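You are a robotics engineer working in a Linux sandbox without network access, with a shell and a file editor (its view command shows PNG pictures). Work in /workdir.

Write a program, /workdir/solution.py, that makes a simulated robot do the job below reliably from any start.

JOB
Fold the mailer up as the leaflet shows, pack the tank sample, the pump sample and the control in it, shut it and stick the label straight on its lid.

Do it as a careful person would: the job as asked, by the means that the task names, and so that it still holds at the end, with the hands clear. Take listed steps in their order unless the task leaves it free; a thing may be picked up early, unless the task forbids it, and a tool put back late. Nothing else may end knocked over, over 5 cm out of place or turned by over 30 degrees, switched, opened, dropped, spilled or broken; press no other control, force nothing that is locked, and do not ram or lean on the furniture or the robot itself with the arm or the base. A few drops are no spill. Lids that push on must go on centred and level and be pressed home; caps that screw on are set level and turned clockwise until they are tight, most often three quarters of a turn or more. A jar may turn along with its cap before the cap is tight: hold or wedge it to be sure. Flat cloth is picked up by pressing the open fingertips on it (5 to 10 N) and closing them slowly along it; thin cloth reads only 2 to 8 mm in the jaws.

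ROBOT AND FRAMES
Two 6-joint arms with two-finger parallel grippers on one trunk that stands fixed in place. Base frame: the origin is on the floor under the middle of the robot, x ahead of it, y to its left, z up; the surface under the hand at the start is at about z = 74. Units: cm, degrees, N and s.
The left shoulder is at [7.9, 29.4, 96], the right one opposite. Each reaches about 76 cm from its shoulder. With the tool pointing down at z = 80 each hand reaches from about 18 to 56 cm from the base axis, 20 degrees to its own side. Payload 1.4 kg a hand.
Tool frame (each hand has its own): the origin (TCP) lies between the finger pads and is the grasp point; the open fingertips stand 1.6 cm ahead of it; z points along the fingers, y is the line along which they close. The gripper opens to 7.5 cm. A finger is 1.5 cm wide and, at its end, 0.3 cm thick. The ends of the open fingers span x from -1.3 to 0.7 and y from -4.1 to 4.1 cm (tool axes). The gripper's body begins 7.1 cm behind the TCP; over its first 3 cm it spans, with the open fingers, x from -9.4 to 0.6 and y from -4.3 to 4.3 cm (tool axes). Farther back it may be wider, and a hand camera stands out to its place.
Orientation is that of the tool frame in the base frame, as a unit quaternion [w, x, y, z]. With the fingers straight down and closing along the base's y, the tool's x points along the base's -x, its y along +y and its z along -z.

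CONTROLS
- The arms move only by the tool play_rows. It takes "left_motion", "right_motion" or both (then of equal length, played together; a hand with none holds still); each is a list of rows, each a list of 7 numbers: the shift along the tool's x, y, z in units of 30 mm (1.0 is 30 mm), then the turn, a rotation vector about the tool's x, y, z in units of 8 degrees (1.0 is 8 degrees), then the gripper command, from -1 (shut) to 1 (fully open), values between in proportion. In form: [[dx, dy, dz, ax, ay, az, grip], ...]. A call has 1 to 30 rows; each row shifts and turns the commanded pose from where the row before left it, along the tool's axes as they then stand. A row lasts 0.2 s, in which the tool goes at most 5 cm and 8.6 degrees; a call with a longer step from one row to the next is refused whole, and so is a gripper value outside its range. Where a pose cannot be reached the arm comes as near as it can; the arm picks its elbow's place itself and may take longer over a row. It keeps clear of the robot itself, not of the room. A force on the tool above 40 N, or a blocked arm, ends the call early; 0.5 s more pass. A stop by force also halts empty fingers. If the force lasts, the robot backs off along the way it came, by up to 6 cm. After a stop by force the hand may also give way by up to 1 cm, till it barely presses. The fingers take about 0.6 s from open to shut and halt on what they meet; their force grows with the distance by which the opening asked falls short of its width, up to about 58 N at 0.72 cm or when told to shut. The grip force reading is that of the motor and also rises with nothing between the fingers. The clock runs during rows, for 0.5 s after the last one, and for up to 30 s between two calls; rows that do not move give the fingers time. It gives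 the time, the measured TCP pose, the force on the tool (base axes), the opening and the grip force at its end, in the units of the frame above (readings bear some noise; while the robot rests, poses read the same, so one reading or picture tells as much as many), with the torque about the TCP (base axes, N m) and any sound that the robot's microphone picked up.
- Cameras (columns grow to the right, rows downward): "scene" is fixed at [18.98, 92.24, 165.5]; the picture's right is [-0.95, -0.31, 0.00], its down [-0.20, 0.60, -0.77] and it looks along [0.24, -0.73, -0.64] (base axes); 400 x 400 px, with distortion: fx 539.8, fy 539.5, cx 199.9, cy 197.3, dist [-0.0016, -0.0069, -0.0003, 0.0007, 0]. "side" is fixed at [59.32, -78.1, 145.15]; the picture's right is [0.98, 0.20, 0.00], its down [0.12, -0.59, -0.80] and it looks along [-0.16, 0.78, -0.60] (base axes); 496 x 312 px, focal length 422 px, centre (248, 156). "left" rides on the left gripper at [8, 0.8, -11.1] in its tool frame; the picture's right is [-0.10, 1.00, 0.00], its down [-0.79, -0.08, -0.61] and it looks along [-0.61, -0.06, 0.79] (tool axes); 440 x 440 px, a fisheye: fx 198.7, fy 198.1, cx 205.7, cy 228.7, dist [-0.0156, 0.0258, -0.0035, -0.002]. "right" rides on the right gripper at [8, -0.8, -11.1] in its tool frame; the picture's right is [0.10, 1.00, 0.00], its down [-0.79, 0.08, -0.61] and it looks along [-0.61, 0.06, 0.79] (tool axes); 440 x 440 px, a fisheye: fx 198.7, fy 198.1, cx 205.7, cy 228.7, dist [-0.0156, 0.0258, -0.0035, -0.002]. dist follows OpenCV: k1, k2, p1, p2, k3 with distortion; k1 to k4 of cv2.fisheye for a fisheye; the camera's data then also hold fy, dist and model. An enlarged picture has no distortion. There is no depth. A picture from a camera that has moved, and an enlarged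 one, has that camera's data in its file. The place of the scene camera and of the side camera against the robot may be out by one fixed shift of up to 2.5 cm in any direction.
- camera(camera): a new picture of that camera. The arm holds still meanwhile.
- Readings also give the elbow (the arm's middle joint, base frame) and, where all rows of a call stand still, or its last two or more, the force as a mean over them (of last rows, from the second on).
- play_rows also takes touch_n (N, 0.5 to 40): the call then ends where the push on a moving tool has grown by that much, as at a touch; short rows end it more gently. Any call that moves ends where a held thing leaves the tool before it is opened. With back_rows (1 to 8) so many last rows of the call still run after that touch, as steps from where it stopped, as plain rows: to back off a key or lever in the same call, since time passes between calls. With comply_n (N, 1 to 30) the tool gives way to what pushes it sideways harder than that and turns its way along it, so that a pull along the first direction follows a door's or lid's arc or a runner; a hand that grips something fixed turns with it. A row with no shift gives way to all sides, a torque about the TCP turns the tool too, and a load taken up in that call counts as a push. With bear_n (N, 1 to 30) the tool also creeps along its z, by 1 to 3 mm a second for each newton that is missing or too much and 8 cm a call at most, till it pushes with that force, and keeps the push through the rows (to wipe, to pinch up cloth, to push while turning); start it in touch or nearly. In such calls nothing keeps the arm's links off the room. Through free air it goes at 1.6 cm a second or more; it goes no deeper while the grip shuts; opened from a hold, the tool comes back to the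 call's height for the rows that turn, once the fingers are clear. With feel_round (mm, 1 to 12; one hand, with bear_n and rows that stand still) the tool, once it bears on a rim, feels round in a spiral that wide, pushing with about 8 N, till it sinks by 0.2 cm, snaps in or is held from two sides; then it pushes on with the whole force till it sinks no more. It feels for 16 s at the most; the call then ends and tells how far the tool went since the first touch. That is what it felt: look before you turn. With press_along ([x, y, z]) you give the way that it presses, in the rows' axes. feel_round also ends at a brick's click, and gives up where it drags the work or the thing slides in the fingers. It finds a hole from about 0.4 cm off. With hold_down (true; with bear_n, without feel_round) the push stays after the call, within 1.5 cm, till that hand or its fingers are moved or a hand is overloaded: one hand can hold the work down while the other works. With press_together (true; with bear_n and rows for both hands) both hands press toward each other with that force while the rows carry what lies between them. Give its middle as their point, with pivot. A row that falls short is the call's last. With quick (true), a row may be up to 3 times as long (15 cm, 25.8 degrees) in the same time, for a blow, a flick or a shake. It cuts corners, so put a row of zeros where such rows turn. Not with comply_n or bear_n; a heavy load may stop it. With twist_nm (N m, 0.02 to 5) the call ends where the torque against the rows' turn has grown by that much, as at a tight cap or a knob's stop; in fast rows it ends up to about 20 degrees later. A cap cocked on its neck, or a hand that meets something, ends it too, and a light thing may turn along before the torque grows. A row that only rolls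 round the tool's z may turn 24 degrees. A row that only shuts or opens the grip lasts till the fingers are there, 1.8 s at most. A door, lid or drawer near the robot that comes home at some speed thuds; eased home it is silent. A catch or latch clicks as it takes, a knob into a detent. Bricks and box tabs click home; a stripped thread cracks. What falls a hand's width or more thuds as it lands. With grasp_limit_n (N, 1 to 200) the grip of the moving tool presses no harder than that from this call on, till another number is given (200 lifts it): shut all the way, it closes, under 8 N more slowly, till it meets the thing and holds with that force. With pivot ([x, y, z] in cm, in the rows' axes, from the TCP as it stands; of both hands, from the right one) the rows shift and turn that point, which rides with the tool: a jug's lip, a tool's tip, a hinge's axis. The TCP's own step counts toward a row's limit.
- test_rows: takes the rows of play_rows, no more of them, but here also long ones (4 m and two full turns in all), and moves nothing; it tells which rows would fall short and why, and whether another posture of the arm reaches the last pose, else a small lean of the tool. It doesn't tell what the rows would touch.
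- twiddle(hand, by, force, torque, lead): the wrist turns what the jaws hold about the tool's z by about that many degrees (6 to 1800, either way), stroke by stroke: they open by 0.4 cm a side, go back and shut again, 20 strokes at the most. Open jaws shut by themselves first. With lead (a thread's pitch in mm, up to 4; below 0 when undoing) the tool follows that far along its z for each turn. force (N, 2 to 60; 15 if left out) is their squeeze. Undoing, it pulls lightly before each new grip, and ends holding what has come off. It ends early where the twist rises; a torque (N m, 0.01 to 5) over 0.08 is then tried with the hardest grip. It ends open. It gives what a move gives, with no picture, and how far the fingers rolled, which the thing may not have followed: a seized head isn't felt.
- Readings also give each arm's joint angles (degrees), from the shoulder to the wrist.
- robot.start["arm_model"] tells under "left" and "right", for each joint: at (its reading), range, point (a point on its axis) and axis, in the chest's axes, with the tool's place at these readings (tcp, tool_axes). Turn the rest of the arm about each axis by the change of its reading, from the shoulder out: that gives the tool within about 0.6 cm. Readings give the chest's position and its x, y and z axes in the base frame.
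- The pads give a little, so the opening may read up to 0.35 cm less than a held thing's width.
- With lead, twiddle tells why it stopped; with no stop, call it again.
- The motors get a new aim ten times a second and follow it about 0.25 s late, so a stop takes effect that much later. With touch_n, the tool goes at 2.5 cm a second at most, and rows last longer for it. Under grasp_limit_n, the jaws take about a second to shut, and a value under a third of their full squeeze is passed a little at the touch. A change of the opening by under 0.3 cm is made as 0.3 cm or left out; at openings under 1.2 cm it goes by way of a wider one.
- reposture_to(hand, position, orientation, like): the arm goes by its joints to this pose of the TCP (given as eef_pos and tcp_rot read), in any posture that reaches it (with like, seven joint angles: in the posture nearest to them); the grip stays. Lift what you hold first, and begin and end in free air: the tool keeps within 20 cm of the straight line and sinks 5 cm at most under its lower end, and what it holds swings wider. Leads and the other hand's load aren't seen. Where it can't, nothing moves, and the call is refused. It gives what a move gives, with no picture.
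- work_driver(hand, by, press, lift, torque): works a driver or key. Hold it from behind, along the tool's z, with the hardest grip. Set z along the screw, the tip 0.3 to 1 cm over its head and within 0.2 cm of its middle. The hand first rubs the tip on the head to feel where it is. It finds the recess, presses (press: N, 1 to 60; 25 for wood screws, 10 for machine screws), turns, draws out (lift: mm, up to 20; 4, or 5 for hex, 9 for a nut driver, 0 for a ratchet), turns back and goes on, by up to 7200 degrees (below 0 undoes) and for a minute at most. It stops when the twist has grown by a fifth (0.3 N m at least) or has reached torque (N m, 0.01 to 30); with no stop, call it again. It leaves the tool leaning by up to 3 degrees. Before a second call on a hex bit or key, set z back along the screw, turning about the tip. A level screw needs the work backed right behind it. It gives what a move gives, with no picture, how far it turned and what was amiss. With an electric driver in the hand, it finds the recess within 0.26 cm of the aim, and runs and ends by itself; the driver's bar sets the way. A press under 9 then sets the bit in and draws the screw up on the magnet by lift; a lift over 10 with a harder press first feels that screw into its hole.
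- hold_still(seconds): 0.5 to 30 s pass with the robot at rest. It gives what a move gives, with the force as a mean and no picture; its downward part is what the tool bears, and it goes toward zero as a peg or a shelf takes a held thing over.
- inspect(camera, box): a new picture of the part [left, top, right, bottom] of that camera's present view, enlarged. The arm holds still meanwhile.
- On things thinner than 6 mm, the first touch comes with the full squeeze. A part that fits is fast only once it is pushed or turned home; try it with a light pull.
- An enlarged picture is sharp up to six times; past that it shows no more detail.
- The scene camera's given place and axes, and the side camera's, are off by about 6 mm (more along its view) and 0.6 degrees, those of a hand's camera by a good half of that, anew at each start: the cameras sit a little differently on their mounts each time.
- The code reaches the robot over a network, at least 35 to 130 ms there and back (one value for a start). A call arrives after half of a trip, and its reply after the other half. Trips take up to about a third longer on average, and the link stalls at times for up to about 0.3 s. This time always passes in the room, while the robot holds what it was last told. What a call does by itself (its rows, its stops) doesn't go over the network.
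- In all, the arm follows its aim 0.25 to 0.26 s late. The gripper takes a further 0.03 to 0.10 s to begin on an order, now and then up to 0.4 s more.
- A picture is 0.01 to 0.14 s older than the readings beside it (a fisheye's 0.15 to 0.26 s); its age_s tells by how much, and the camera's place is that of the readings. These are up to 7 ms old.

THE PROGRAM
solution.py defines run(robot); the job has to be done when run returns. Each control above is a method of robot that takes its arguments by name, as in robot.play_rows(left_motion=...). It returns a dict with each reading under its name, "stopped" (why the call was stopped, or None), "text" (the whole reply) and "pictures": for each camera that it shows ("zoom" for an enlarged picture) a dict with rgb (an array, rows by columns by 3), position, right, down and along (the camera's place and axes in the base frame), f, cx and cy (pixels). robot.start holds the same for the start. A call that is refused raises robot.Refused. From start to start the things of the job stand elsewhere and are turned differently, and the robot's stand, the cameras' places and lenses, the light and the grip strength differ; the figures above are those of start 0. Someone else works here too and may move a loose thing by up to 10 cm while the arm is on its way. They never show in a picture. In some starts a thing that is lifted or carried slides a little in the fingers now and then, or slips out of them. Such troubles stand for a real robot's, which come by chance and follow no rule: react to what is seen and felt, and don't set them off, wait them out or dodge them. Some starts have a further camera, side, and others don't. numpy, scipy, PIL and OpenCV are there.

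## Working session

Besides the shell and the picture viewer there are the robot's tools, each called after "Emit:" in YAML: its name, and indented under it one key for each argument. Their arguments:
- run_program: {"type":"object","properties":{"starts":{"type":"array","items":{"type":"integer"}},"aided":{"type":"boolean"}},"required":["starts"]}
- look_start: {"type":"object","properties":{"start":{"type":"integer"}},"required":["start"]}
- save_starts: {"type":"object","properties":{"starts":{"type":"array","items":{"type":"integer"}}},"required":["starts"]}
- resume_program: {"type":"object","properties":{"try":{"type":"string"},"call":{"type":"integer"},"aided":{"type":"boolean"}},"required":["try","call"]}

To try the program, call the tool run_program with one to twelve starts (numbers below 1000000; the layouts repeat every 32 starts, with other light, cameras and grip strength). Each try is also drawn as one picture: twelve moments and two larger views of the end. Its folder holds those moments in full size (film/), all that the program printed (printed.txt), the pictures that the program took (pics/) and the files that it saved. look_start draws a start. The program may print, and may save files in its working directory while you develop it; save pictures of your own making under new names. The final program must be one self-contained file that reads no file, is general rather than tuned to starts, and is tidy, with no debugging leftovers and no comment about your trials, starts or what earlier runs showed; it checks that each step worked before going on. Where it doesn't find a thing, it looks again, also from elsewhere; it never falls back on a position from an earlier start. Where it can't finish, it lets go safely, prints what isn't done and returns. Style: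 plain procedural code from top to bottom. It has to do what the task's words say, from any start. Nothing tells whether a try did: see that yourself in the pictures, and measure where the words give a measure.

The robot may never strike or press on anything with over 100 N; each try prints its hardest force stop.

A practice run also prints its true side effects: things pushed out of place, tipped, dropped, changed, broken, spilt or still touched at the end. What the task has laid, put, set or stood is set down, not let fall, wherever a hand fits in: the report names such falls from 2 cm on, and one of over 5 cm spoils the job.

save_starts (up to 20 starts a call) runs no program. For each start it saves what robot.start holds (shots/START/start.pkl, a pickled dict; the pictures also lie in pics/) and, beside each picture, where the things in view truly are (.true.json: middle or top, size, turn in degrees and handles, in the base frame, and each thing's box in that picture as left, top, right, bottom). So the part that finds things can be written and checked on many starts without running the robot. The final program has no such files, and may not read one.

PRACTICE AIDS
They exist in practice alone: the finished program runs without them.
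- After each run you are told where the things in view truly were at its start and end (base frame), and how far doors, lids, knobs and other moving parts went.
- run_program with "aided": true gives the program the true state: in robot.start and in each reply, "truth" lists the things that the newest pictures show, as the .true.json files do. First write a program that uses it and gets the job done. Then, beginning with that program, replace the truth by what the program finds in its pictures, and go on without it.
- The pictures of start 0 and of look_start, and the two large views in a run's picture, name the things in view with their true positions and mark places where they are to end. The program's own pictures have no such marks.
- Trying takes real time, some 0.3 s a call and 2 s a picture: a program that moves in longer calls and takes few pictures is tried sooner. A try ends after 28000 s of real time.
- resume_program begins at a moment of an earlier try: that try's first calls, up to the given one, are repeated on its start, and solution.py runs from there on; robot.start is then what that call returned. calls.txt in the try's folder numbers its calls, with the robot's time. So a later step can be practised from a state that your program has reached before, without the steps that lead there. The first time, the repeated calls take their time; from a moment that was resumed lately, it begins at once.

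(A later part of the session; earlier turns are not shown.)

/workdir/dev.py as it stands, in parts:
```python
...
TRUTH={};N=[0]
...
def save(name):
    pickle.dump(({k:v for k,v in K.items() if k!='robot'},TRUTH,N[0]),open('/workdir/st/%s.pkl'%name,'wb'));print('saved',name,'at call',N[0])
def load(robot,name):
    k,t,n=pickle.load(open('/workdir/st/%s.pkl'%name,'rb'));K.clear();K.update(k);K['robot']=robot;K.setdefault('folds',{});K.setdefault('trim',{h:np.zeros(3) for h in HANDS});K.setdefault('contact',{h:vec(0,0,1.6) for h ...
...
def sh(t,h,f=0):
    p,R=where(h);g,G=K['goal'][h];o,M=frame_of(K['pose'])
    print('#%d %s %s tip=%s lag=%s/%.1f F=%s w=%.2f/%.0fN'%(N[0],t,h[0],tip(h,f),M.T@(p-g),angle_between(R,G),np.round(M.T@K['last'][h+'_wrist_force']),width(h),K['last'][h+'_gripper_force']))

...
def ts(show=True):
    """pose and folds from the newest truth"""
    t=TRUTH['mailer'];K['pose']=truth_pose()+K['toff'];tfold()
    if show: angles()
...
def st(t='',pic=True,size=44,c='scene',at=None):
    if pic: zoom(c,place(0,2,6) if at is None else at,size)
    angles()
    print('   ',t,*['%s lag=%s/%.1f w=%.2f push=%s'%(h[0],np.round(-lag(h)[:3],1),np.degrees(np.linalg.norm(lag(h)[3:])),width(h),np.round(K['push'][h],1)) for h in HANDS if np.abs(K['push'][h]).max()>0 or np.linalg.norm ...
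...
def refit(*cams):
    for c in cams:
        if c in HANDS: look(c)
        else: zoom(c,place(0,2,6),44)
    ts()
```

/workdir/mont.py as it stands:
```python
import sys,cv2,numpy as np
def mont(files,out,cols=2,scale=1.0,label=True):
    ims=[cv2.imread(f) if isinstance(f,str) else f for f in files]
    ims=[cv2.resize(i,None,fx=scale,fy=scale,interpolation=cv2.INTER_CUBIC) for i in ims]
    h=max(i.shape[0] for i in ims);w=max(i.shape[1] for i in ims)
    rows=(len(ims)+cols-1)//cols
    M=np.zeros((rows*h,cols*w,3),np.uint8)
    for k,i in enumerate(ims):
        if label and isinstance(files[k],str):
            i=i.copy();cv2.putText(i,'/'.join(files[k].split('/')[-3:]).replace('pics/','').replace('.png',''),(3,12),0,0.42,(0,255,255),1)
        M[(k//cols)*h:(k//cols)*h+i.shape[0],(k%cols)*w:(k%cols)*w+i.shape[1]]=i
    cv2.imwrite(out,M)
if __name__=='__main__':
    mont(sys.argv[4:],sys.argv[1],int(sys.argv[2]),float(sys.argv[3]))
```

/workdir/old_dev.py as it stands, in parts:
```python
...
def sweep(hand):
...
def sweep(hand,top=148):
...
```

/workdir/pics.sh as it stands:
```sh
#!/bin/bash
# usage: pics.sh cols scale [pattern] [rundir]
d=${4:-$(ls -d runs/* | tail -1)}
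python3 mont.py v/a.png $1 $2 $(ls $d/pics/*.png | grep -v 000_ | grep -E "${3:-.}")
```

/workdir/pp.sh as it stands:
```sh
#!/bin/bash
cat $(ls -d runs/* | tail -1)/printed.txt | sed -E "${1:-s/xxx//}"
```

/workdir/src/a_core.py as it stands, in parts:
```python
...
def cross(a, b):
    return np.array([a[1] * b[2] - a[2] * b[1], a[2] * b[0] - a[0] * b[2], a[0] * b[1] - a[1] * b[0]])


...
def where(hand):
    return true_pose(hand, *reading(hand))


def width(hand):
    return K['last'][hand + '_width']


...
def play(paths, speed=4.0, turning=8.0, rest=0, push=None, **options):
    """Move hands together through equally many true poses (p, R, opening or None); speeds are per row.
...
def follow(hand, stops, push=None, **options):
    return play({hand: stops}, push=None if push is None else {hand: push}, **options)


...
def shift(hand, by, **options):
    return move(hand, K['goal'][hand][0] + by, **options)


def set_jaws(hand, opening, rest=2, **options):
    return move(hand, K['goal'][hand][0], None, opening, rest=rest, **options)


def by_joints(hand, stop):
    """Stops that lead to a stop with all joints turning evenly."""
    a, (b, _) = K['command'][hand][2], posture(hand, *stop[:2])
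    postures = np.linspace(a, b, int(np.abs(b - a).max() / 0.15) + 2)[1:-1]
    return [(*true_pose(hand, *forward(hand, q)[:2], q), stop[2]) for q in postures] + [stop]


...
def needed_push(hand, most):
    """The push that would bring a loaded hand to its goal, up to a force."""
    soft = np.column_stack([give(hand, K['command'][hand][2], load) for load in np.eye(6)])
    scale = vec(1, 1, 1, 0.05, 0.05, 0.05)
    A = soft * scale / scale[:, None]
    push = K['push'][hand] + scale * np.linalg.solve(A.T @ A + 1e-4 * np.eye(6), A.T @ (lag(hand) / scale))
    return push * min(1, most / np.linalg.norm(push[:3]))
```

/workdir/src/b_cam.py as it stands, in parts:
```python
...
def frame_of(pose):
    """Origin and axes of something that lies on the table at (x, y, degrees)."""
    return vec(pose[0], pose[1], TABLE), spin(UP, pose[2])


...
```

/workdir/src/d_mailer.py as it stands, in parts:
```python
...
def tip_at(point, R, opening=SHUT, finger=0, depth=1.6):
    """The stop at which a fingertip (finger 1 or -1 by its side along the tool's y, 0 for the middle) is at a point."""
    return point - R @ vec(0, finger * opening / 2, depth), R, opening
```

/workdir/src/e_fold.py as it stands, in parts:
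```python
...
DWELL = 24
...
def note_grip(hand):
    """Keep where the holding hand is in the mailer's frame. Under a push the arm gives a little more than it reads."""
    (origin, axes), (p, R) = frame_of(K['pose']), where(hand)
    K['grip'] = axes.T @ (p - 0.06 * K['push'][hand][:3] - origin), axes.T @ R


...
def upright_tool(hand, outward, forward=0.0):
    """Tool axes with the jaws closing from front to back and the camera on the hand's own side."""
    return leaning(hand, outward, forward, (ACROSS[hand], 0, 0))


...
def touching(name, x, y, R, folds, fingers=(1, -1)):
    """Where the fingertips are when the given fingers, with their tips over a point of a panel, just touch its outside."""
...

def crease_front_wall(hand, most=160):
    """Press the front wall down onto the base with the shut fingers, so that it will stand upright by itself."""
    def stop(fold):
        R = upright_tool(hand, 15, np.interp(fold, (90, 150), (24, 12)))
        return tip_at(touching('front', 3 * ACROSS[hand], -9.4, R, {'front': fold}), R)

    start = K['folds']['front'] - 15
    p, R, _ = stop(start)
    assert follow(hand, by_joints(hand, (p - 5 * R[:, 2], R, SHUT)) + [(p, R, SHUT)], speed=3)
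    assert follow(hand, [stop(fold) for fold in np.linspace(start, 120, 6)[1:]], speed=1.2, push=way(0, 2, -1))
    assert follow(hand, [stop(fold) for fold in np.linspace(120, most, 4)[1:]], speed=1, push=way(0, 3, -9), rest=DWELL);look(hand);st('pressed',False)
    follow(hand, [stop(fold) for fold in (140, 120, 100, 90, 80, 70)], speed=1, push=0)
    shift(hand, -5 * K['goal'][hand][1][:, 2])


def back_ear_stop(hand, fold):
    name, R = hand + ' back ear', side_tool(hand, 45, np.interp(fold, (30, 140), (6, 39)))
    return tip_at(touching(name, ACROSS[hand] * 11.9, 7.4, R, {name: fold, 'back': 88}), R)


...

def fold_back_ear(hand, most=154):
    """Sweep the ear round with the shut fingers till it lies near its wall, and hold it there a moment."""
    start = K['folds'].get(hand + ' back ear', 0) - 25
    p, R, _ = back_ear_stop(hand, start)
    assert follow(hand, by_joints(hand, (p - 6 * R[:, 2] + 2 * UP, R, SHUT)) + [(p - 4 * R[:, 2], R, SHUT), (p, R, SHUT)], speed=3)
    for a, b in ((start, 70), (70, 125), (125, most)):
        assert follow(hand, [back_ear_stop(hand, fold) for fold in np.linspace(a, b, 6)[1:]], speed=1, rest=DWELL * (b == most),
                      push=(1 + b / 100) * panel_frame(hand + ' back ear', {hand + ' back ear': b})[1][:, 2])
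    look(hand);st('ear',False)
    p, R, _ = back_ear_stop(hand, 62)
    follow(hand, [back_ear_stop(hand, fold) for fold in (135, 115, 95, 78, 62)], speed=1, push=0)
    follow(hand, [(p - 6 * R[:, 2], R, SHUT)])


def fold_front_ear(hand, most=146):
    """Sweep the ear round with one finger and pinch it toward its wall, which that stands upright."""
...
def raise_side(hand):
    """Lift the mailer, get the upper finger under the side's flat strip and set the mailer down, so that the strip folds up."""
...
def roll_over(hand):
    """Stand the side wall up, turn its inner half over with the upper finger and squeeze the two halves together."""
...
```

```bash
cd /workdir; mkdir -p views; python3 - <<'E'
import re
s=open('src/e_fold.py').read()
a=s.index('def crease_front_wall'); b=s.index('def back_ear_stop')
s=s[:a]+'''def sweep(hand, stops, most, rest=0):
    """Push a flap through stops, each time as hard as the last one needed, while the holding hand takes up that push."""
    other = OTHER[hand]
    for k, stop in enumerate(stops):
        push = needed_push(hand, most)
        level, arm = push[:3] * (1, 1, 0), (stop[0] - K['goal'][other][0]) / 100
        brace = np.r_[K['push'][other][2] * UP - 0.7 * level, -0.7 * cross(arm, level)[2] * UP]
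        assert play({hand: [stop], other: [(*K['goal'][other], None)]}, push={hand: push, other: brace}, speed=0.8,
                    rest=rest * (k == len(stops) - 1))
        sh('sw',hand);print('      push',np.round(K['push'][hand][:3]@frame_of(K['pose'])[1],1),'holder',np.round(-lag(other)[:3],1))


def ease_off(hand, stops, speed=1.0):
    """Let a flap come back slowly along stops."""
    other = OTHER[hand]
    play({hand: stops, other: [(*K['goal'][other], None)] * len(stops)}, push={hand: 0, other: K['push'][other][2] * UP}, speed=speed)


def crease_front_wall(hand, most=158):
    """Press the front wall down onto the base with the shut fingers, so that it will stand upright by itself."""
    def stop(fold):
        R = upright_tool(hand, 15, np.interp(fold, (90, 150), (24, 12)))
        return tip_at(touching('front', 2 * ACROSS[hand], -9.7, R, {'front': fold}), R)

    start = K['folds']['front'] - 15
    p, R, _ = stop(start)
    assert follow(hand, by_joints(hand, (p - 5 * R[:, 2], R, SHUT)) + [(p, R, SHUT)], speed=3)
    sweep(hand, [stop(fold) for fold in (*np.arange(start + 20, 90, 15), *np.linspace(95, most, 7), most, most)], 24, DWELL);look(hand);st('pressed',False)
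    ease_off(hand, [stop(fold) for fold in (140, 120, 100, 90, 80, 70)])
    shift(hand, -5 * K['goal'][hand][1][:, 2])


'''+s[b:]
a=s.index('    for a, b in ((start, 70), (70, 125)'); b=s.index("    look(hand);st('ear',False)",a)
s=s[:a]+"    sweep(hand, [back_ear_stop(hand, fold) for fold in (*np.linspace(start, most, 10)[1:], most)], 8, DWELL)\n"+s[b:]
s=s.replace("follow(hand, [back_ear_stop(hand, fold) for fold in (135, 115, 95, 78, 62)], speed=1, push=0)","ease_off(hand, [back_ear_stop(hand, fold) for fold in (135, 115, 95, 78, 62)])")
s=s.replace("ACROSS[hand] * 11.9, 7.4","ACROSS[hand] * 12.1, 7.4").replace("def fold_back_ear(hand, most=154)","def fold_back_ear(hand, most=148)")
open('src/e_fold.py','w').write(s)
d=open('dev.py').read()
d+='''
_look=look
def look(c):
    v=_look(c)
    if 'mailer' in TRUTH and K.get('pose') is not None:
        pickle.dump(dict(view=v,truth=dict(TRUTH),n=N[0],toff=K.get('toff'),pose=K['pose'],folds=dict(K['folds']),tools={h:(*where(h),width(h)) for h in HANDS}),open('/workdir/views/%s_%03d_%s.pkl'%(os.path.basename(os.getcwd())[:3],N[0],c),'wb'))
    return v
'''
open('dev.py','w').write(d)
E
cat > solution.py <<'E'
import sys; sys.path.insert(0,'/workdir')
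from dev import *
def run(robot):
    load(robot,'forked');refit('right');note_grip('left')
    crease_front_wall('right');refit('right')
    save('creased3')
    assert K['folds']['front']>80
    fold_back_ear('right');refit('right')
    save('bear3')
    fold_front_ear('right');refit('right','scene');note_grip('left')
    save('earsR3')
    assert K['folds']['right back ear']>70 and K['folds']['right front ear']>70
E
```

```text
(no output)
```

Emit:
resume_program:
  try: "083_start29"
  call: 78
  aided: true

```text
start 29: the program ran to its end; ended at 196 s after 42 calls; force stops 0; side effects: lab box back is still touched; lab box left dust is still touched; lab box left back ear is still touched; picture: runs/084_start29/film.png
truly, at the start (base frame, cm): mailer middle [39.6, -6.9, 74.1], turned -90.0 degrees; tank sample middle [58.1, 24.5, 75.7], turned -67.0 degrees; mailer inside top [40.0, -6.9, 74.3], turned -90.0 degrees; pump sample middle [47.1, 17.0, 75.7], turned -46.0 degrees; control middle [58.3, 9.7, 75.7], turned 124.0 degrees; label middle [48.1, -35.8, 81.5], turned -74.0 degrees; mailer right outer wall middle [39.6, -18.6, 74.1], turned to -0.0 degrees (shut 90.0, open 0.0); mailer right front ear middle [31.7, -17.6, 74.1], turned to -0.0 degrees (shut 90.0, open 0.0); mailer right wall top middle [39.6, -21.9, 74.1], turned to -0.0 degrees (shut 90.0, open 0.0); red lead middle [38.4, 56.0, 74.2]; mailer right inner wall middle [39.6, -25.0, 74.1], turned to -0.0 degrees (shut 90.0, open 0.0); white lead middle [38.4, 44.0, 74.2]; mailer front wall middle [31.6, -6.9, 74.1], turned to 0.0 degrees (shut 90.0, open 0.0); mailer right back ear middle [47.5, -17.6, 74.1], turned to 0.0 degrees (shut 90.0, open 0.0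); mailer back wall middle [47.7, -6.9, 74.1], turned to -0.0 degrees (shut 90.0, open 0.0); red plug middle [50.4, 53.8, 74.6], turned -90.0 degrees
truly, at the end (base frame, cm): mailer middle [42.7, 1.2, 74.2], turned -88.0 degrees; tank sample middle [58.1, 24.5, 75.7], turned -67.0 degrees; mailer inside top [43.1, 1.2, 74.3], turned -88.0 degrees; pump sample middle [42.8, 24.2, 75.7], turned -45.0 degrees; control middle [54.8, 19.6, 75.7], turned 60.0 degrees; label middle [48.1, -35.8, 81.5], turned -74.0 degrees; mailer left back ear middle [47.5, 12.2, 76.9], turned to -1.2 degrees (shut 90.0, open 0.0); mailer left lid wing middle [47.8, 11.3, 85.0], turned to -0.5 degrees (shut 90.0, open 0.0); mailer left outer wall middle [42.2, 13.0, 74.2], turned to 0.6 degrees (shut 90.0, open 0.0); mailer left wall top middle [42.1, 16.2, 74.2], turned to 0.1 degrees (shut 90.0, open 0.0); mailer back wall middle [47.9, 1.4, 77.1], turned to 88.0 degrees (shut 90.0, open 0.0); mailer right inner wall middle [43.4, -16.9, 74.3], turned to 1.0 degrees (shut 90.0, open 0.0); mailer right front ear middle [39.8, -7.6, 77.2], turned to 84.2 degrees (shut 90.0, open 0.0); mailer right wall top middle [43.3, -13.8, 74.2], turned to 0.9 degrees (shut 90.0, open 0.0); mailer lid middle [48.2, 1.5, 85.0], turned to 0.2 degrees (shut 90.0, open 0.0); mailer right outer wall middle [43.1, -10.5, 74.2], turned to 0.2 degrees (shut 90.0, open 0.0)
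truly, parts that move: mailer right outer wall turns from 90 (shut) to 0 (open) degrees: -0 at the start, -0 to 2.6 on the way, 0.2 at the end; mailer right front ear turns from 90 (shut) to 0 (open) degrees: -0 at the start, -12.9 to 145.6 on the way, 84.2 at the end; mailer right wall top turns from 90 (shut) to 0 (open) degrees: -0 at the start, -0.1 to 11.4 on the way, 0.9 at the end; mailer right inner wall turns from 90 (shut) to 0 (open) degrees: -0 at the start, -0 to 9.1 on the way, 1 at the end; mailer front wall turns from 90 (shut) to 0 (open) degrees: 0 at the start, 0 to 142.7 on the way, 83.2 at the end; mailer right back ear turns from 90 (shut) to 0 (open) degrees: 0 at the start, -0.5 to 138.2 on the way, 80.4 at the end; mailer back wall turns from 90 (shut) to 0 (open) degrees: -0 at the start, -0.7 to 129.9 on the way, 88 at the end; mailer left front ear turns from 90 (shut) to 0 (open) degrees: 0 at the start, -12.9 to 0.7 on the way, -0.7 at the end
0.3 -0.3 -0.5]
#92 sw r tip=[1.8 -1.11 2.55] lag=[-0.19 -0.05 0.38]/0.3 F=[3 -8 9] w=0.00/37N
      push [-3.4 9.2 -10.6] holder [-0.4 -0.4 -0.5]
   T#93 [43.1, 0.8, 74.1] -84.0 0 Rfrontear=-13 ~Rwalltop=1 ~Rinner=1 front=143 back=89 Lfrontear=-13 Lbackear=-6 ~Rlidwing=1 Llidwing=-3
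    pressed l lag=[-0.4 -0.4 -0.5]/2.1 w=0.26 push=[-6.4 -2.5 -10 0 0 -0.6] r lag=[0 0.2 0.4]/0.3 w=0.00 push=[9.1 3.5 -10.6 0.6 -0.6 0.1]
   T#96 [42.7, 1.0, 74.2] -87.0 0 ~Rwalltop=1 ~Rinner=1 front=84 back=88 Lbackear=-3 ~Rlidwing=1 Llidwing=-1
saved creased3 at call 96
#98 sw r tip=[11.73 6.47 1.99] lag=[-0.25 -0.25 -0.35]/0.9 F=[0 5 -2] w=0.00/37N
      push [-0.2 -0.1 -0.3] holder [0 -0.1 -0.5]
#99 sw r tip=[12.12 5.22 2.31] lag=[-0.07 0.03 -0.09]/0.5 F=[0 5 -2] w=0.00/37N
      push [1.3 -0.5 1] holder [0.1 0 -0.5]
#100 sw r tip=[12.05 4.29 2.53] lag=[0.1 0.34 0.09]/0.7 F=[1 8 -4] w=0.00/37N
      push [1.8 -0.7 1.7] holder [0.1 0 -0.5]
#101 sw r tip=[11.69 3.22 2.56] lag=[0.4 0.37 0.08]/0.9 F=[3 3 1] w=0.00/37N
      push [1.4 -1.6 2.1] holder [0.1 0.1 -0.5]
#102 sw r tip=[10.42 2.16 2.38] lag=[0.18 0.15 -0.13]/0.4 F=[2 4 -1] w=0.00/38N
      push [-0.3 -1.8 1.6] holder [0.1 0 -0.5]
#103 sw r tip=[8.8 1.3 2.29] lag=[-0.13 -0.28 -0.22]/1.0 F=[1 3 -2] w=0.00/37N
      push [-1 -2.6 2.6] holder [0.1 0 -0.5]
#104 sw r tip=[7.55 1.19 2.19] lag=[-0 -0.49 -0.32]/1.3 F=[2 0 0] w=0.00/37N
      push [-0.3 -3 2.9] holder [0.1 0.1 -0.5]
#105 sw r tip=[7.31 2.17 2.06] lag=[0.77 -0.03 -0.4]/2.5 F=[4 0 -1] w=0.00/37N
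      push [-1 -2.3 3] holder [0.1 0.1 -0.5]
#106 sw r tip=[6.81 3.26 2.08] lag=[1.1 0.31 -0.37]/3.2 F=[8 -3 2] w=0.00/37N
      push [-3.4 0.3 0.2] holder [0 -0.1 -0.5]
#107 sw r tip=[6.54 3.6 2.2] lag=[0.85 0.64 -0.26]/2.5 F=[10 -2 0] w=0.00/37N
      push [-7.1 2 -1.7] holder [-0.1 -0.1 -0.5]
   T#108 [42.9, 1.1, 74.2] -86.0 0 ~Rinner=1 ~front=84 Rbackear=138 back=88 Lbackear=-3 Rlidwing=10 Llidwing=-1
    ear l lag=[-0.1 -0.1 -0.5]/1.5 w=0.23 push=[-1.1 -5.1 -10 0 0 0] r lag=[0.7 -0.8 -0.3]/2.5 w=0.00 push=[1.6 7.2 -1.7 0.1 -0.5 0.2]
   T#111 [42.7, 1.2, 74.2] -87.0 0 Rinner=1 ~front=84 Rbackear=80 ~back=88 Lbackear=-2
saved bear3 at call 111
   T#116 [42.5, 1.3, 74.2] -89.0 0 Rfrontear=146 ~Rinner=1 front=89 Rbackear=80 back=88
    ear l lag=[0 0.1 -0.5]/1.5 w=0.23 push=[0 0 -10 0 0 0] r lag=[-0.7 -0.2 -0.1]/1.6 w=2.24 push=[-0.1 1.5 0 0 0 0]
   T#120 [42.7, 1.2, 74.2] -88.0 0 Rfrontear=84 Rinner=1 ~front=83 ~Rbackear=80 back=88 Lbackear=-1
saved earsR3 at call 120
```

```bash
cd /workdir; ./pp.sh | head -34 | cut -c1-150; ./pics.sh 3 1.1 right
```

```text
   T#79 [42.1, 1.2, 74.2] -89.0 0 Rfrontear=-1 Rwalltop=1 Rinner=1 ~front=50 back=88 ~Rlidwing=1
#81 sw r tip=[2.16 -8.66 3.09] lag=[0.15 -0.25 -0.33]/0.7 F=[-4 3 -4] w=0.00/37N
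      push [1.5 0.7 0.9] holder [-0.2 -0.1 -0.5]
#82 sw r tip=[2.33 -7.42 4.02] lag=[0.32 -0.22 -0.22]/0.9 F=[-1 -1 -3] w=0.00/37N
      push [1.9 0.9 2] holder [-0.2 0 -0.5]
#83 sw r tip=[2.2 -6.21 4.73] lag=[0.19 -0.27 0.09]/0.7 F=[5 -3 -3] w=0.00/37N
      push [0.8 1.1 1.5] holder [-0.2 -0.2 -0.5]
#84 sw r tip=[2.22 -5.48 4.49] lag=[0.21 -0.31 -0.22]/0.9 F=[0 -3 -1] w=0.00/37N
      push [-0.1 2.9 -0.9] holder [-0.2 -0.2 -0.5]
#85 sw r tip=[2.31 -4.76 4.43] lag=[0.29 -0.41 -0.2]/1.1 F=[5 -5 1] w=0.00/38N
      push [-1 3.5 -1.3] holder [-0.2 -0.2 -0.5]
#86 sw r tip=[2.34 -3.88 4.28] lag=[0.32 -0.34 -0.12]/1.4 F=[4 -7 1] w=0.00/37N
      push [-1.6 4.9 -2.2] holder [-0.2 -0.2 -0.5]
#87 sw r tip=[2.36 -3.14 3.52] lag=[0.34 -0.34 -0.51]/1.4 F=[8 -9 2] w=0.00/37N
      push [-2.6 5.7 -3.7] holder [-0.2 -0.2 -0.5]
#88 sw r tip=[1.92 -1.98 3.55] lag=[-0.08 0.1 0.01]/0.2 F=[6 -8 2] w=0.00/37N
      push [-2.7 5.4 -2.7] holder [-0.2 -0.2 -0.5]
#89 sw r tip=[1.77 -1.48 3.07] lag=[-0.22 0.02 0.16]/0.5 F=[6 -9 2] w=0.00/37N
      push [-2 4.9 -2.4] holder [-0.2 -0.2 -0.5]
#90 sw r tip=[1.78 -1.33 2.87] lag=[-0.22 -0.26 0.7]/0.5 F=[4 -8 5] w=0.00/37N
      push [-1.6 5.4 -2.7] holder [-0.3 -0.2 -0.5]
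#91 sw r tip=[1.8 -1.25 2.73] lag=[-0.19 -0.17 0.56]/0.6 F=[2 -7 8] w=0.00/37N
      push [-2.5 7.6 -7.1] holder [-0.3 -0.3 -0.5]
#92 sw r tip=[1.8 -1.11 2.55] lag=[-0.19 -0.05 0.38]/0.3 F=[3 -8 9] w=0.00/37N
      push [-3.4 9.2 -10.6] holder [-0.4 -0.4 -0.5]
   T#93 [43.1, 0.8, 74.1] -84.0 0 Rfrontear=-13 ~Rwalltop=1 ~Rinner=1 front=143 back=89 Lfrontear=-13 Lbackear=-6 ~Rlidwing=1 Llidwing=-3
    pressed l lag=[-0.4 -0.4 -0.5]/2.1 w=0.26 push=[-6.4 -2.5 -10 0 0 -0.6] r lag=[0 0.2 0.4]/0.3 w=0.00 push=[9.1 3.5 -10.6 0.6 -0.6 0.1]
   T#96 [42.7, 1.0, 74.2] -87.0 0 ~Rwalltop=1 ~Rinner=1 front=84 back=88 Lbackear=-3 ~Rlidwing=1 Llidwing=-1
saved creased3 at call 96
#98 sw r tip=[11.73 6.47 1.99] lag=[-0.25 -0.25 -0.35]/0.9 F=[0 5 -2] w=0.00/37N
      push [-0.2 -0.1 -0.3] holder [0 -0.1 -0.5]
#99 sw r tip=[12.12 5.22 2.31] lag=[-0.07 0.03 -0.09]/0.5 F=[0 5 -2] w=0.00/37N
      push [1.3 -0.5 1] holder [0.1 0 -0.5]
#100 sw r tip=[12.05 4.29 2.53] lag=[0.1 0.34 0.09]/0.7 F=[1 8 -4] w=0.00/37N
```

View /workdir/v/a.png

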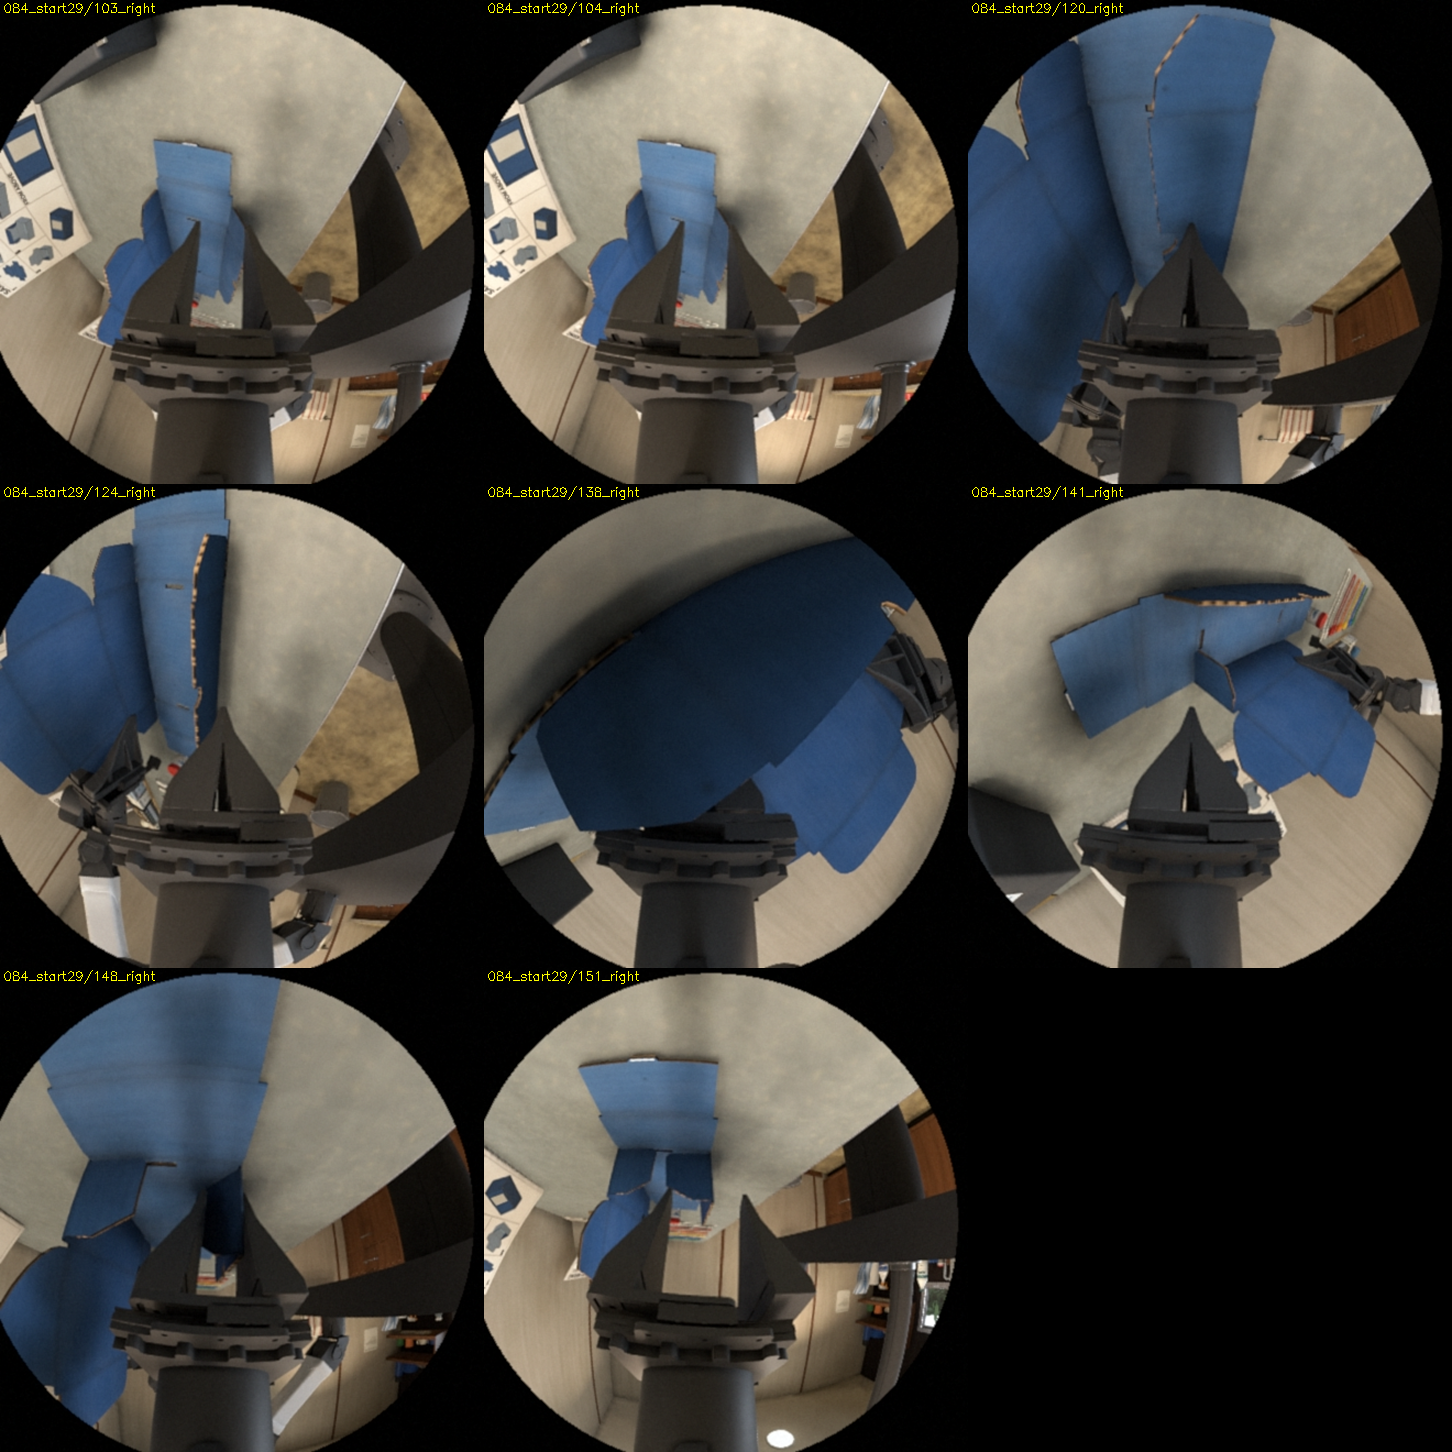

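```bash
cd /workdir; sed -i "s/^        sh('sw',hand).*//" src/e_fold.py; python3 - <<'E'
s=open('/workdir/src/e_fold.py').read()
s=s.replace("rest=rest * (k == len(stops) - 1))\n\n","rest=rest * (k == len(stops) - 1))\n")
open('/workdir/src/e_fold.py','w').write(s)
E
cat > solution.py <<'E'
import sys; sys.path.insert(0,'/workdir')
from dev import *
def run(robot):
    load(robot,'earsR3')
    raise_side('right');ts()
    save('raisedR3')
    assert K['folds']['right outer']>40
    roll_over('right')
    save('rolledR3')
    set_jaws('right',0.5,push=-8*UP);look('right');st('squeezed',False)
    set_jaws('right',2.5,push=0);look('right');st('open',False)
E
```

```text
(no output)
```

Emit:
resume_program:
  try: "084_start29"
  call: 120
  aided: true

```text
start 29: the program ran to its end; ended at 223 s after 23 calls; force stops 0; side effects: lab box back is still touched; lab box left dust is still touched; lab box left back ear is still touched; lab box right inner is still touched; picture: runs/085_start29/film.png
truly, at the start (base frame, cm): mailer middle [39.6, -6.9, 74.1], turned -90.0 degrees; tank sample middle [58.1, 24.5, 75.7], turned -67.0 degrees; mailer inside top [40.0, -6.9, 74.3], turned -90.0 degrees; pump sample middle [47.1, 17.0, 75.7], turned -46.0 degrees; control middle [58.3, 9.7, 75.7], turned 124.0 degrees; label middle [48.1, -35.8, 81.5], turned -74.0 degrees; mailer right outer wall middle [39.6, -18.6, 74.1], turned to -0.0 degrees (shut 90.0, open 0.0); mailer right front ear middle [31.7, -17.6, 74.1], turned to -0.0 degrees (shut 90.0, open 0.0); mailer right wall top middle [39.6, -21.9, 74.1], turned to -0.0 degrees (shut 90.0, open 0.0); red lead middle [38.4, 56.0, 74.2]; mailer right inner wall middle [39.6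, -25.0, 74.1], turned to -0.0 degrees (shut 90.0, open 0.0); white lead middle [38.4, 44.0, 74.2]; mailer front wall middle [31.6, -6.9, 74.1], turned to 0.0 degrees (shut 90.0, open 0.0); mailer right back ear middle [47.5, -17.6, 74.1], turned to 0.0 degrees (shut 90.0, open 0.0); mailer back wall middle [47.7, -6.9, 74.1], turned to -0.0 degrees (shut 90.0, open 0.0); red plug middle [50.4, 53.8, 74.6], turned -90.0 degrees
truly, at the end (base frame, cm): mailer middle [42.8, 1.8, 74.2], turned -88.0 degrees; tank sample middle [58.1, 24.5, 75.7], turned -67.0 degrees; mailer inside top [43.2, 1.8, 74.3], turned -88.0 degrees; pump sample middle [43.1, 25.4, 75.7], turned -37.0 degrees; control middle [54.8, 19.6, 75.7], turned 60.0 degrees; label middle [48.1, -35.8, 81.5], turned -74.0 degrees; mailer right front ear middle [39.8, -6.8, 77.1], turned to 89.3 degrees (shut 90.0, open 0.0); mailer right outer wall middle [43.0, -7.1, 77.1], turned to 88.9 degrees (shut 90.0, open 0.0); mailer right inner wall middle [43.0, -5.8, 77.4], turned to 96.1 degrees (shut 90.0, open 0.0); mailer left back ear middle [47.7, 12.7, 76.9], turned to 1.3 degrees (shut 90.0, open 0.0); mailer right wall top middle [43.0, -6.8, 80.1], turned to 71.6 degrees (shut 90.0, open 0.0); mailer left lid wing middle [48.2, 11.8, 85.0], turned to 0.5 degrees (shut 90.0, open 0.0); mailer right back ear middle [46.1, -6.6, 77.0], turned to 89.3 degrees (shut 90.0, open 0.0); mailer left outer wall middle [42.4, 13.5, 74.2], turned to 0.8 degrees (shut 90.0, open 0.0); mailer front wall middle [37.3, 1.6, 77.0], turned to 83.7 degrees (shut 90.0, open 0.0); mailer back wall middle [48.1, 2.0, 77.1], turned to 86.7 degrees (shut 90.0, open 0.0)
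truly, parts that move: mailer right outer wall turns from 90 (shut) to 0 (open) degrees: -0 at the start, -0 to 90.4 on the way, 88.9 at the end; mailer right front ear turns from 90 (shut) to 0 (open) degrees: -0 at the start, -12.9 to 145.6 on the way, 89.3 at the end; mailer right wall top turns from 90 (shut) to 0 (open) degrees: -0 at the start, -0 to 90.6 on the way, 71.6 at the end; mailer right inner wall turns from 90 (shut) to 0 (open) degrees: -0 at the start, -0 to 111.1 on the way, 96.1 at the end; mailer front wall turns from 90 (shut) to 0 (open) degrees: 0 at the start, 0 to 142.7 on the way, 83.7 at the end; mailer right back ear turns from 90 (shut) to 0 (open) degrees: 0 at the start, -0.5 to 138.2 on the way, 89.3 at the end; mailer back wall turns from 90 (shut) to 0 (open) degrees: -0 at the start, -0 to 92.2 on the way, 86.7 at the end; mailer left back ear turns from 90 (shut) to 0 (open) degrees: 0.1 at the start, -5.9 to 3.5 on the way, 1.3 at the end
   T#124 [42.4, 1.2, 79.4] -89.0 23 ~Rfrontear=84 Rinner=1 ~front=83 ~Rbackear=80 back=66
    lifted l lag=[-0.3 0.1 -0.8]/1.4 w=0.23 push=[0 0 0 0 0 0] r lag=[0 0.1 0.1]/0.5 w=4.95 push=[0 0 0 0 0 0]
   T#128 [42.7, 1.8, 74.1] -89.0 0 Router=62 Rfrontear=84 Rwalltop=7 Rinner=6 ~front=83 ~Rbackear=80 back=87 Lbackear=2
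    level l lag=[0.2 0.5 -0.6]/1.8 w=0.23 push=[0 0 -10 0 0 0] r lag=[0.3 -0.1 0.3]/0.9 w=4.95 push=[0 0 0 0 0 0]
   T#128 [42.7, 1.8, 74.1] -89.0 0 Router=62 Rfrontear=84 Rwalltop=7 Rinner=6 ~front=83 ~Rbackear=80 back=87 Lbackear=2
saved raisedR3 at call 128
   T#131 [42.7, 1.8, 74.1] -89.0 0 Router=90 Rfrontear=90 Rwalltop=39 Rinner=14 ~front=83 Rbackear=90 ~back=87 Lbackear=2
    (50, 52) l lag=[0.2 0.5 -0.6]/1.8 w=0.23 push=[0 0 -10 0 0 0] r lag=[-0.3 0 -0.4]/0.8 w=5.38 push=[0 2.6 -3.1 0 0 0]
   T#133 [42.7, 1.8, 74.1] -89.0 0 Router=90 Rfrontear=90 Rwalltop=84 Rinner=11 ~front=83 Rbackear=90 ~back=87 Lbackear=2
    (90, 45) l lag=[0.2 0.5 -0.6]/1.7 w=0.23 push=[0 0 -10 0 0 0] r lag=[0 -0.8 -0.5]/1.8 w=5.35 push=[0 0 -4 0 0 0]
   T#135 [42.7, 1.8, 74.1] -89.0 0 Router=90 Rfrontear=90 Rwalltop=89 Rinner=55 front=83 Rbackear=90 ~back=87 Lbackear=2
    125 l lag=[0.2 0.5 -0.6]/1.7 w=0.23 push=[0 0 -10 0 0 0] r lag=[-1 -0.5 -1.7]/2.8 w=4.49 push=[0 0 -6.3 0 0 0]
   T#137 [42.7, 1.8, 74.1] -89.0 0 Router=90 Rfrontear=89 Rwalltop=91 Rinner=71 front=84 Rbackear=89 ~back=87 Lbackear=2 Llidwing=1
    155 l lag=[0.2 0.5 -0.6]/1.6 w=0.23 push=[0 0 -10 0 0 0] r lag=[-1.1 -0.2 -1.2]/2.7 w=2.64 push=[0 0 -4.7 0 0 0]
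   ! 138 stopped in row 4 (right hand): the held thing left the tool; the commanded pose is now the measured one
   T#139 [42.7, 1.8, 74.2] -89.0 0 Router=90 Rfrontear=90 Rwalltop=70 Rinner=105 front=84 Rbackear=90 back=87 Lbackear=2
    180 l lag=[0.3 0.4 -0.4]/1.6 w=0.23 push=[0 0 -10 0 0 0] r lag=[0 0 0]/0.0 w=1.35 push=[0 0 0 0 0 0]
saved rolledR3 at call 139
   T#141 [42.7, 1.9, 74.1] -89.0 0 Router=90 Rfrontear=90 Rwalltop=69 Rinner=111 front=84 Rbackear=90 ~back=87 Lbackear=2
    squeezed l lag=[0.3 0.5 -0.4]/1.6 w=0.23 push=[0 0 -10 0 0 0] r lag=[-0.2 -0.1 -0.3]/0.6 w=0.86 push=[0 0 -8 0 0 0]
   T#143 [42.8, 1.8, 74.2] -88.0 0 Router=89 Rfrontear=89 Rwalltop=72 Rinner=96 front=84 Rbackear=89 back=87 Lbackear=1
    open l lag=[0.3 0.5 -0.4]/1.6 w=0.23 push=[0 0 -10 0 0 0] r lag=[-0.1 0.1 -0.1]/0.2 w=2.48 push=[0 0 0 0 0 0]
```

```bash
cd /workdir; ./pics.sh 3 1.2 right
```

```text
(no output)
```

View /workdir/v/a.png

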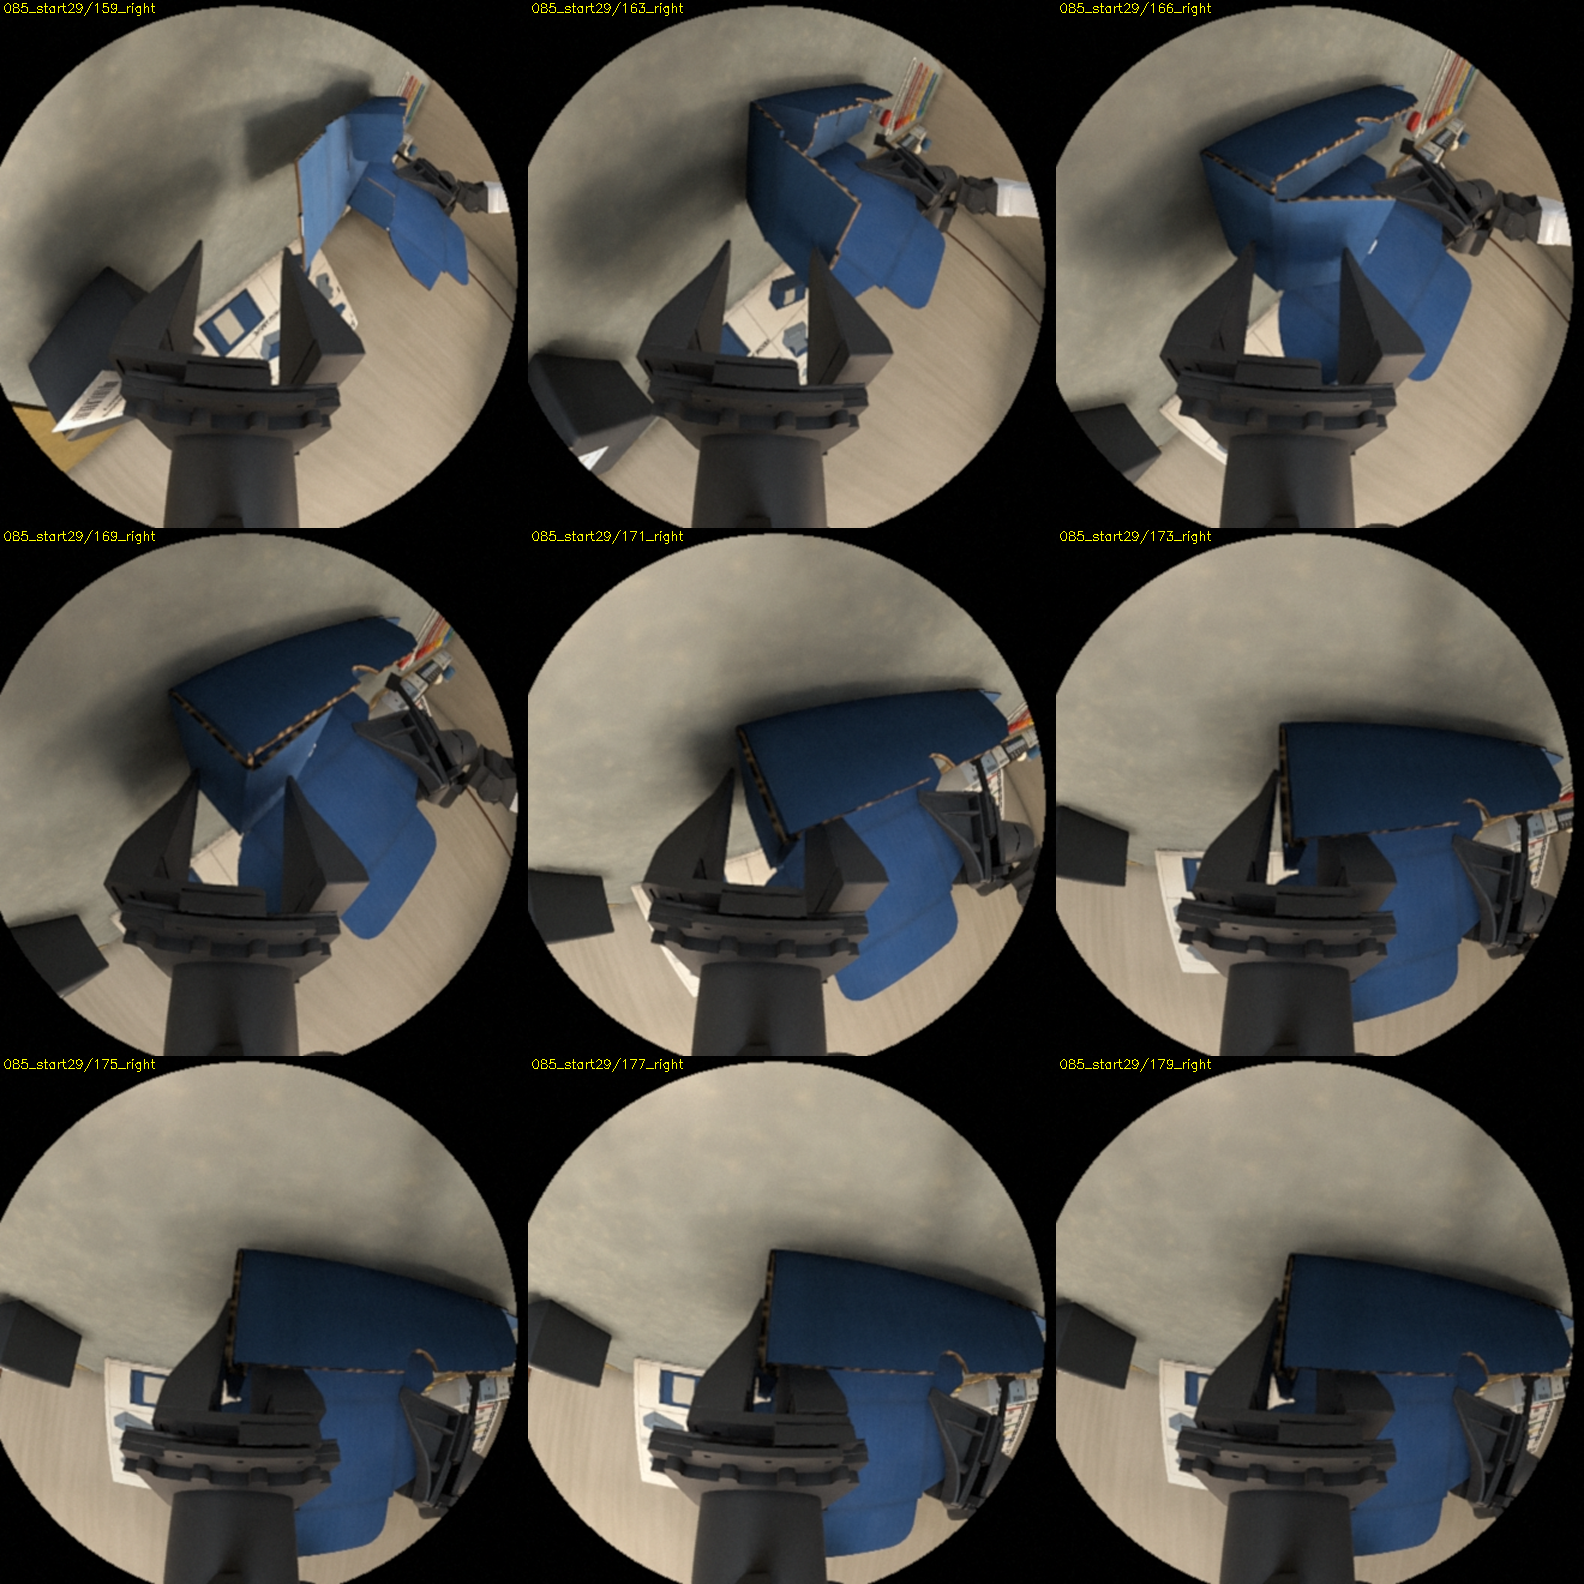

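```bash
cd /workdir; cat > solution.py <<'E'
import sys; sys.path.insert(0,'/workdir')
from dev import *
def run(robot):
    load(robot,'rolledR3');h='right'
    set_jaws(h,0,grasp_limit_n=10,rest=4);look(h);st('light',False);sh('',h)
    for f in (10,18,26):
        shift(h,0,push=-f*UP,rest=2);look(h);st('down%d'%f,False);sh('',h)
    shift(h,0,push=-5*UP)
    set_jaws(h,2.5,push=0,grasp_limit_n=200);look('right');st('open',False)
E
```

```text
(no output)
```

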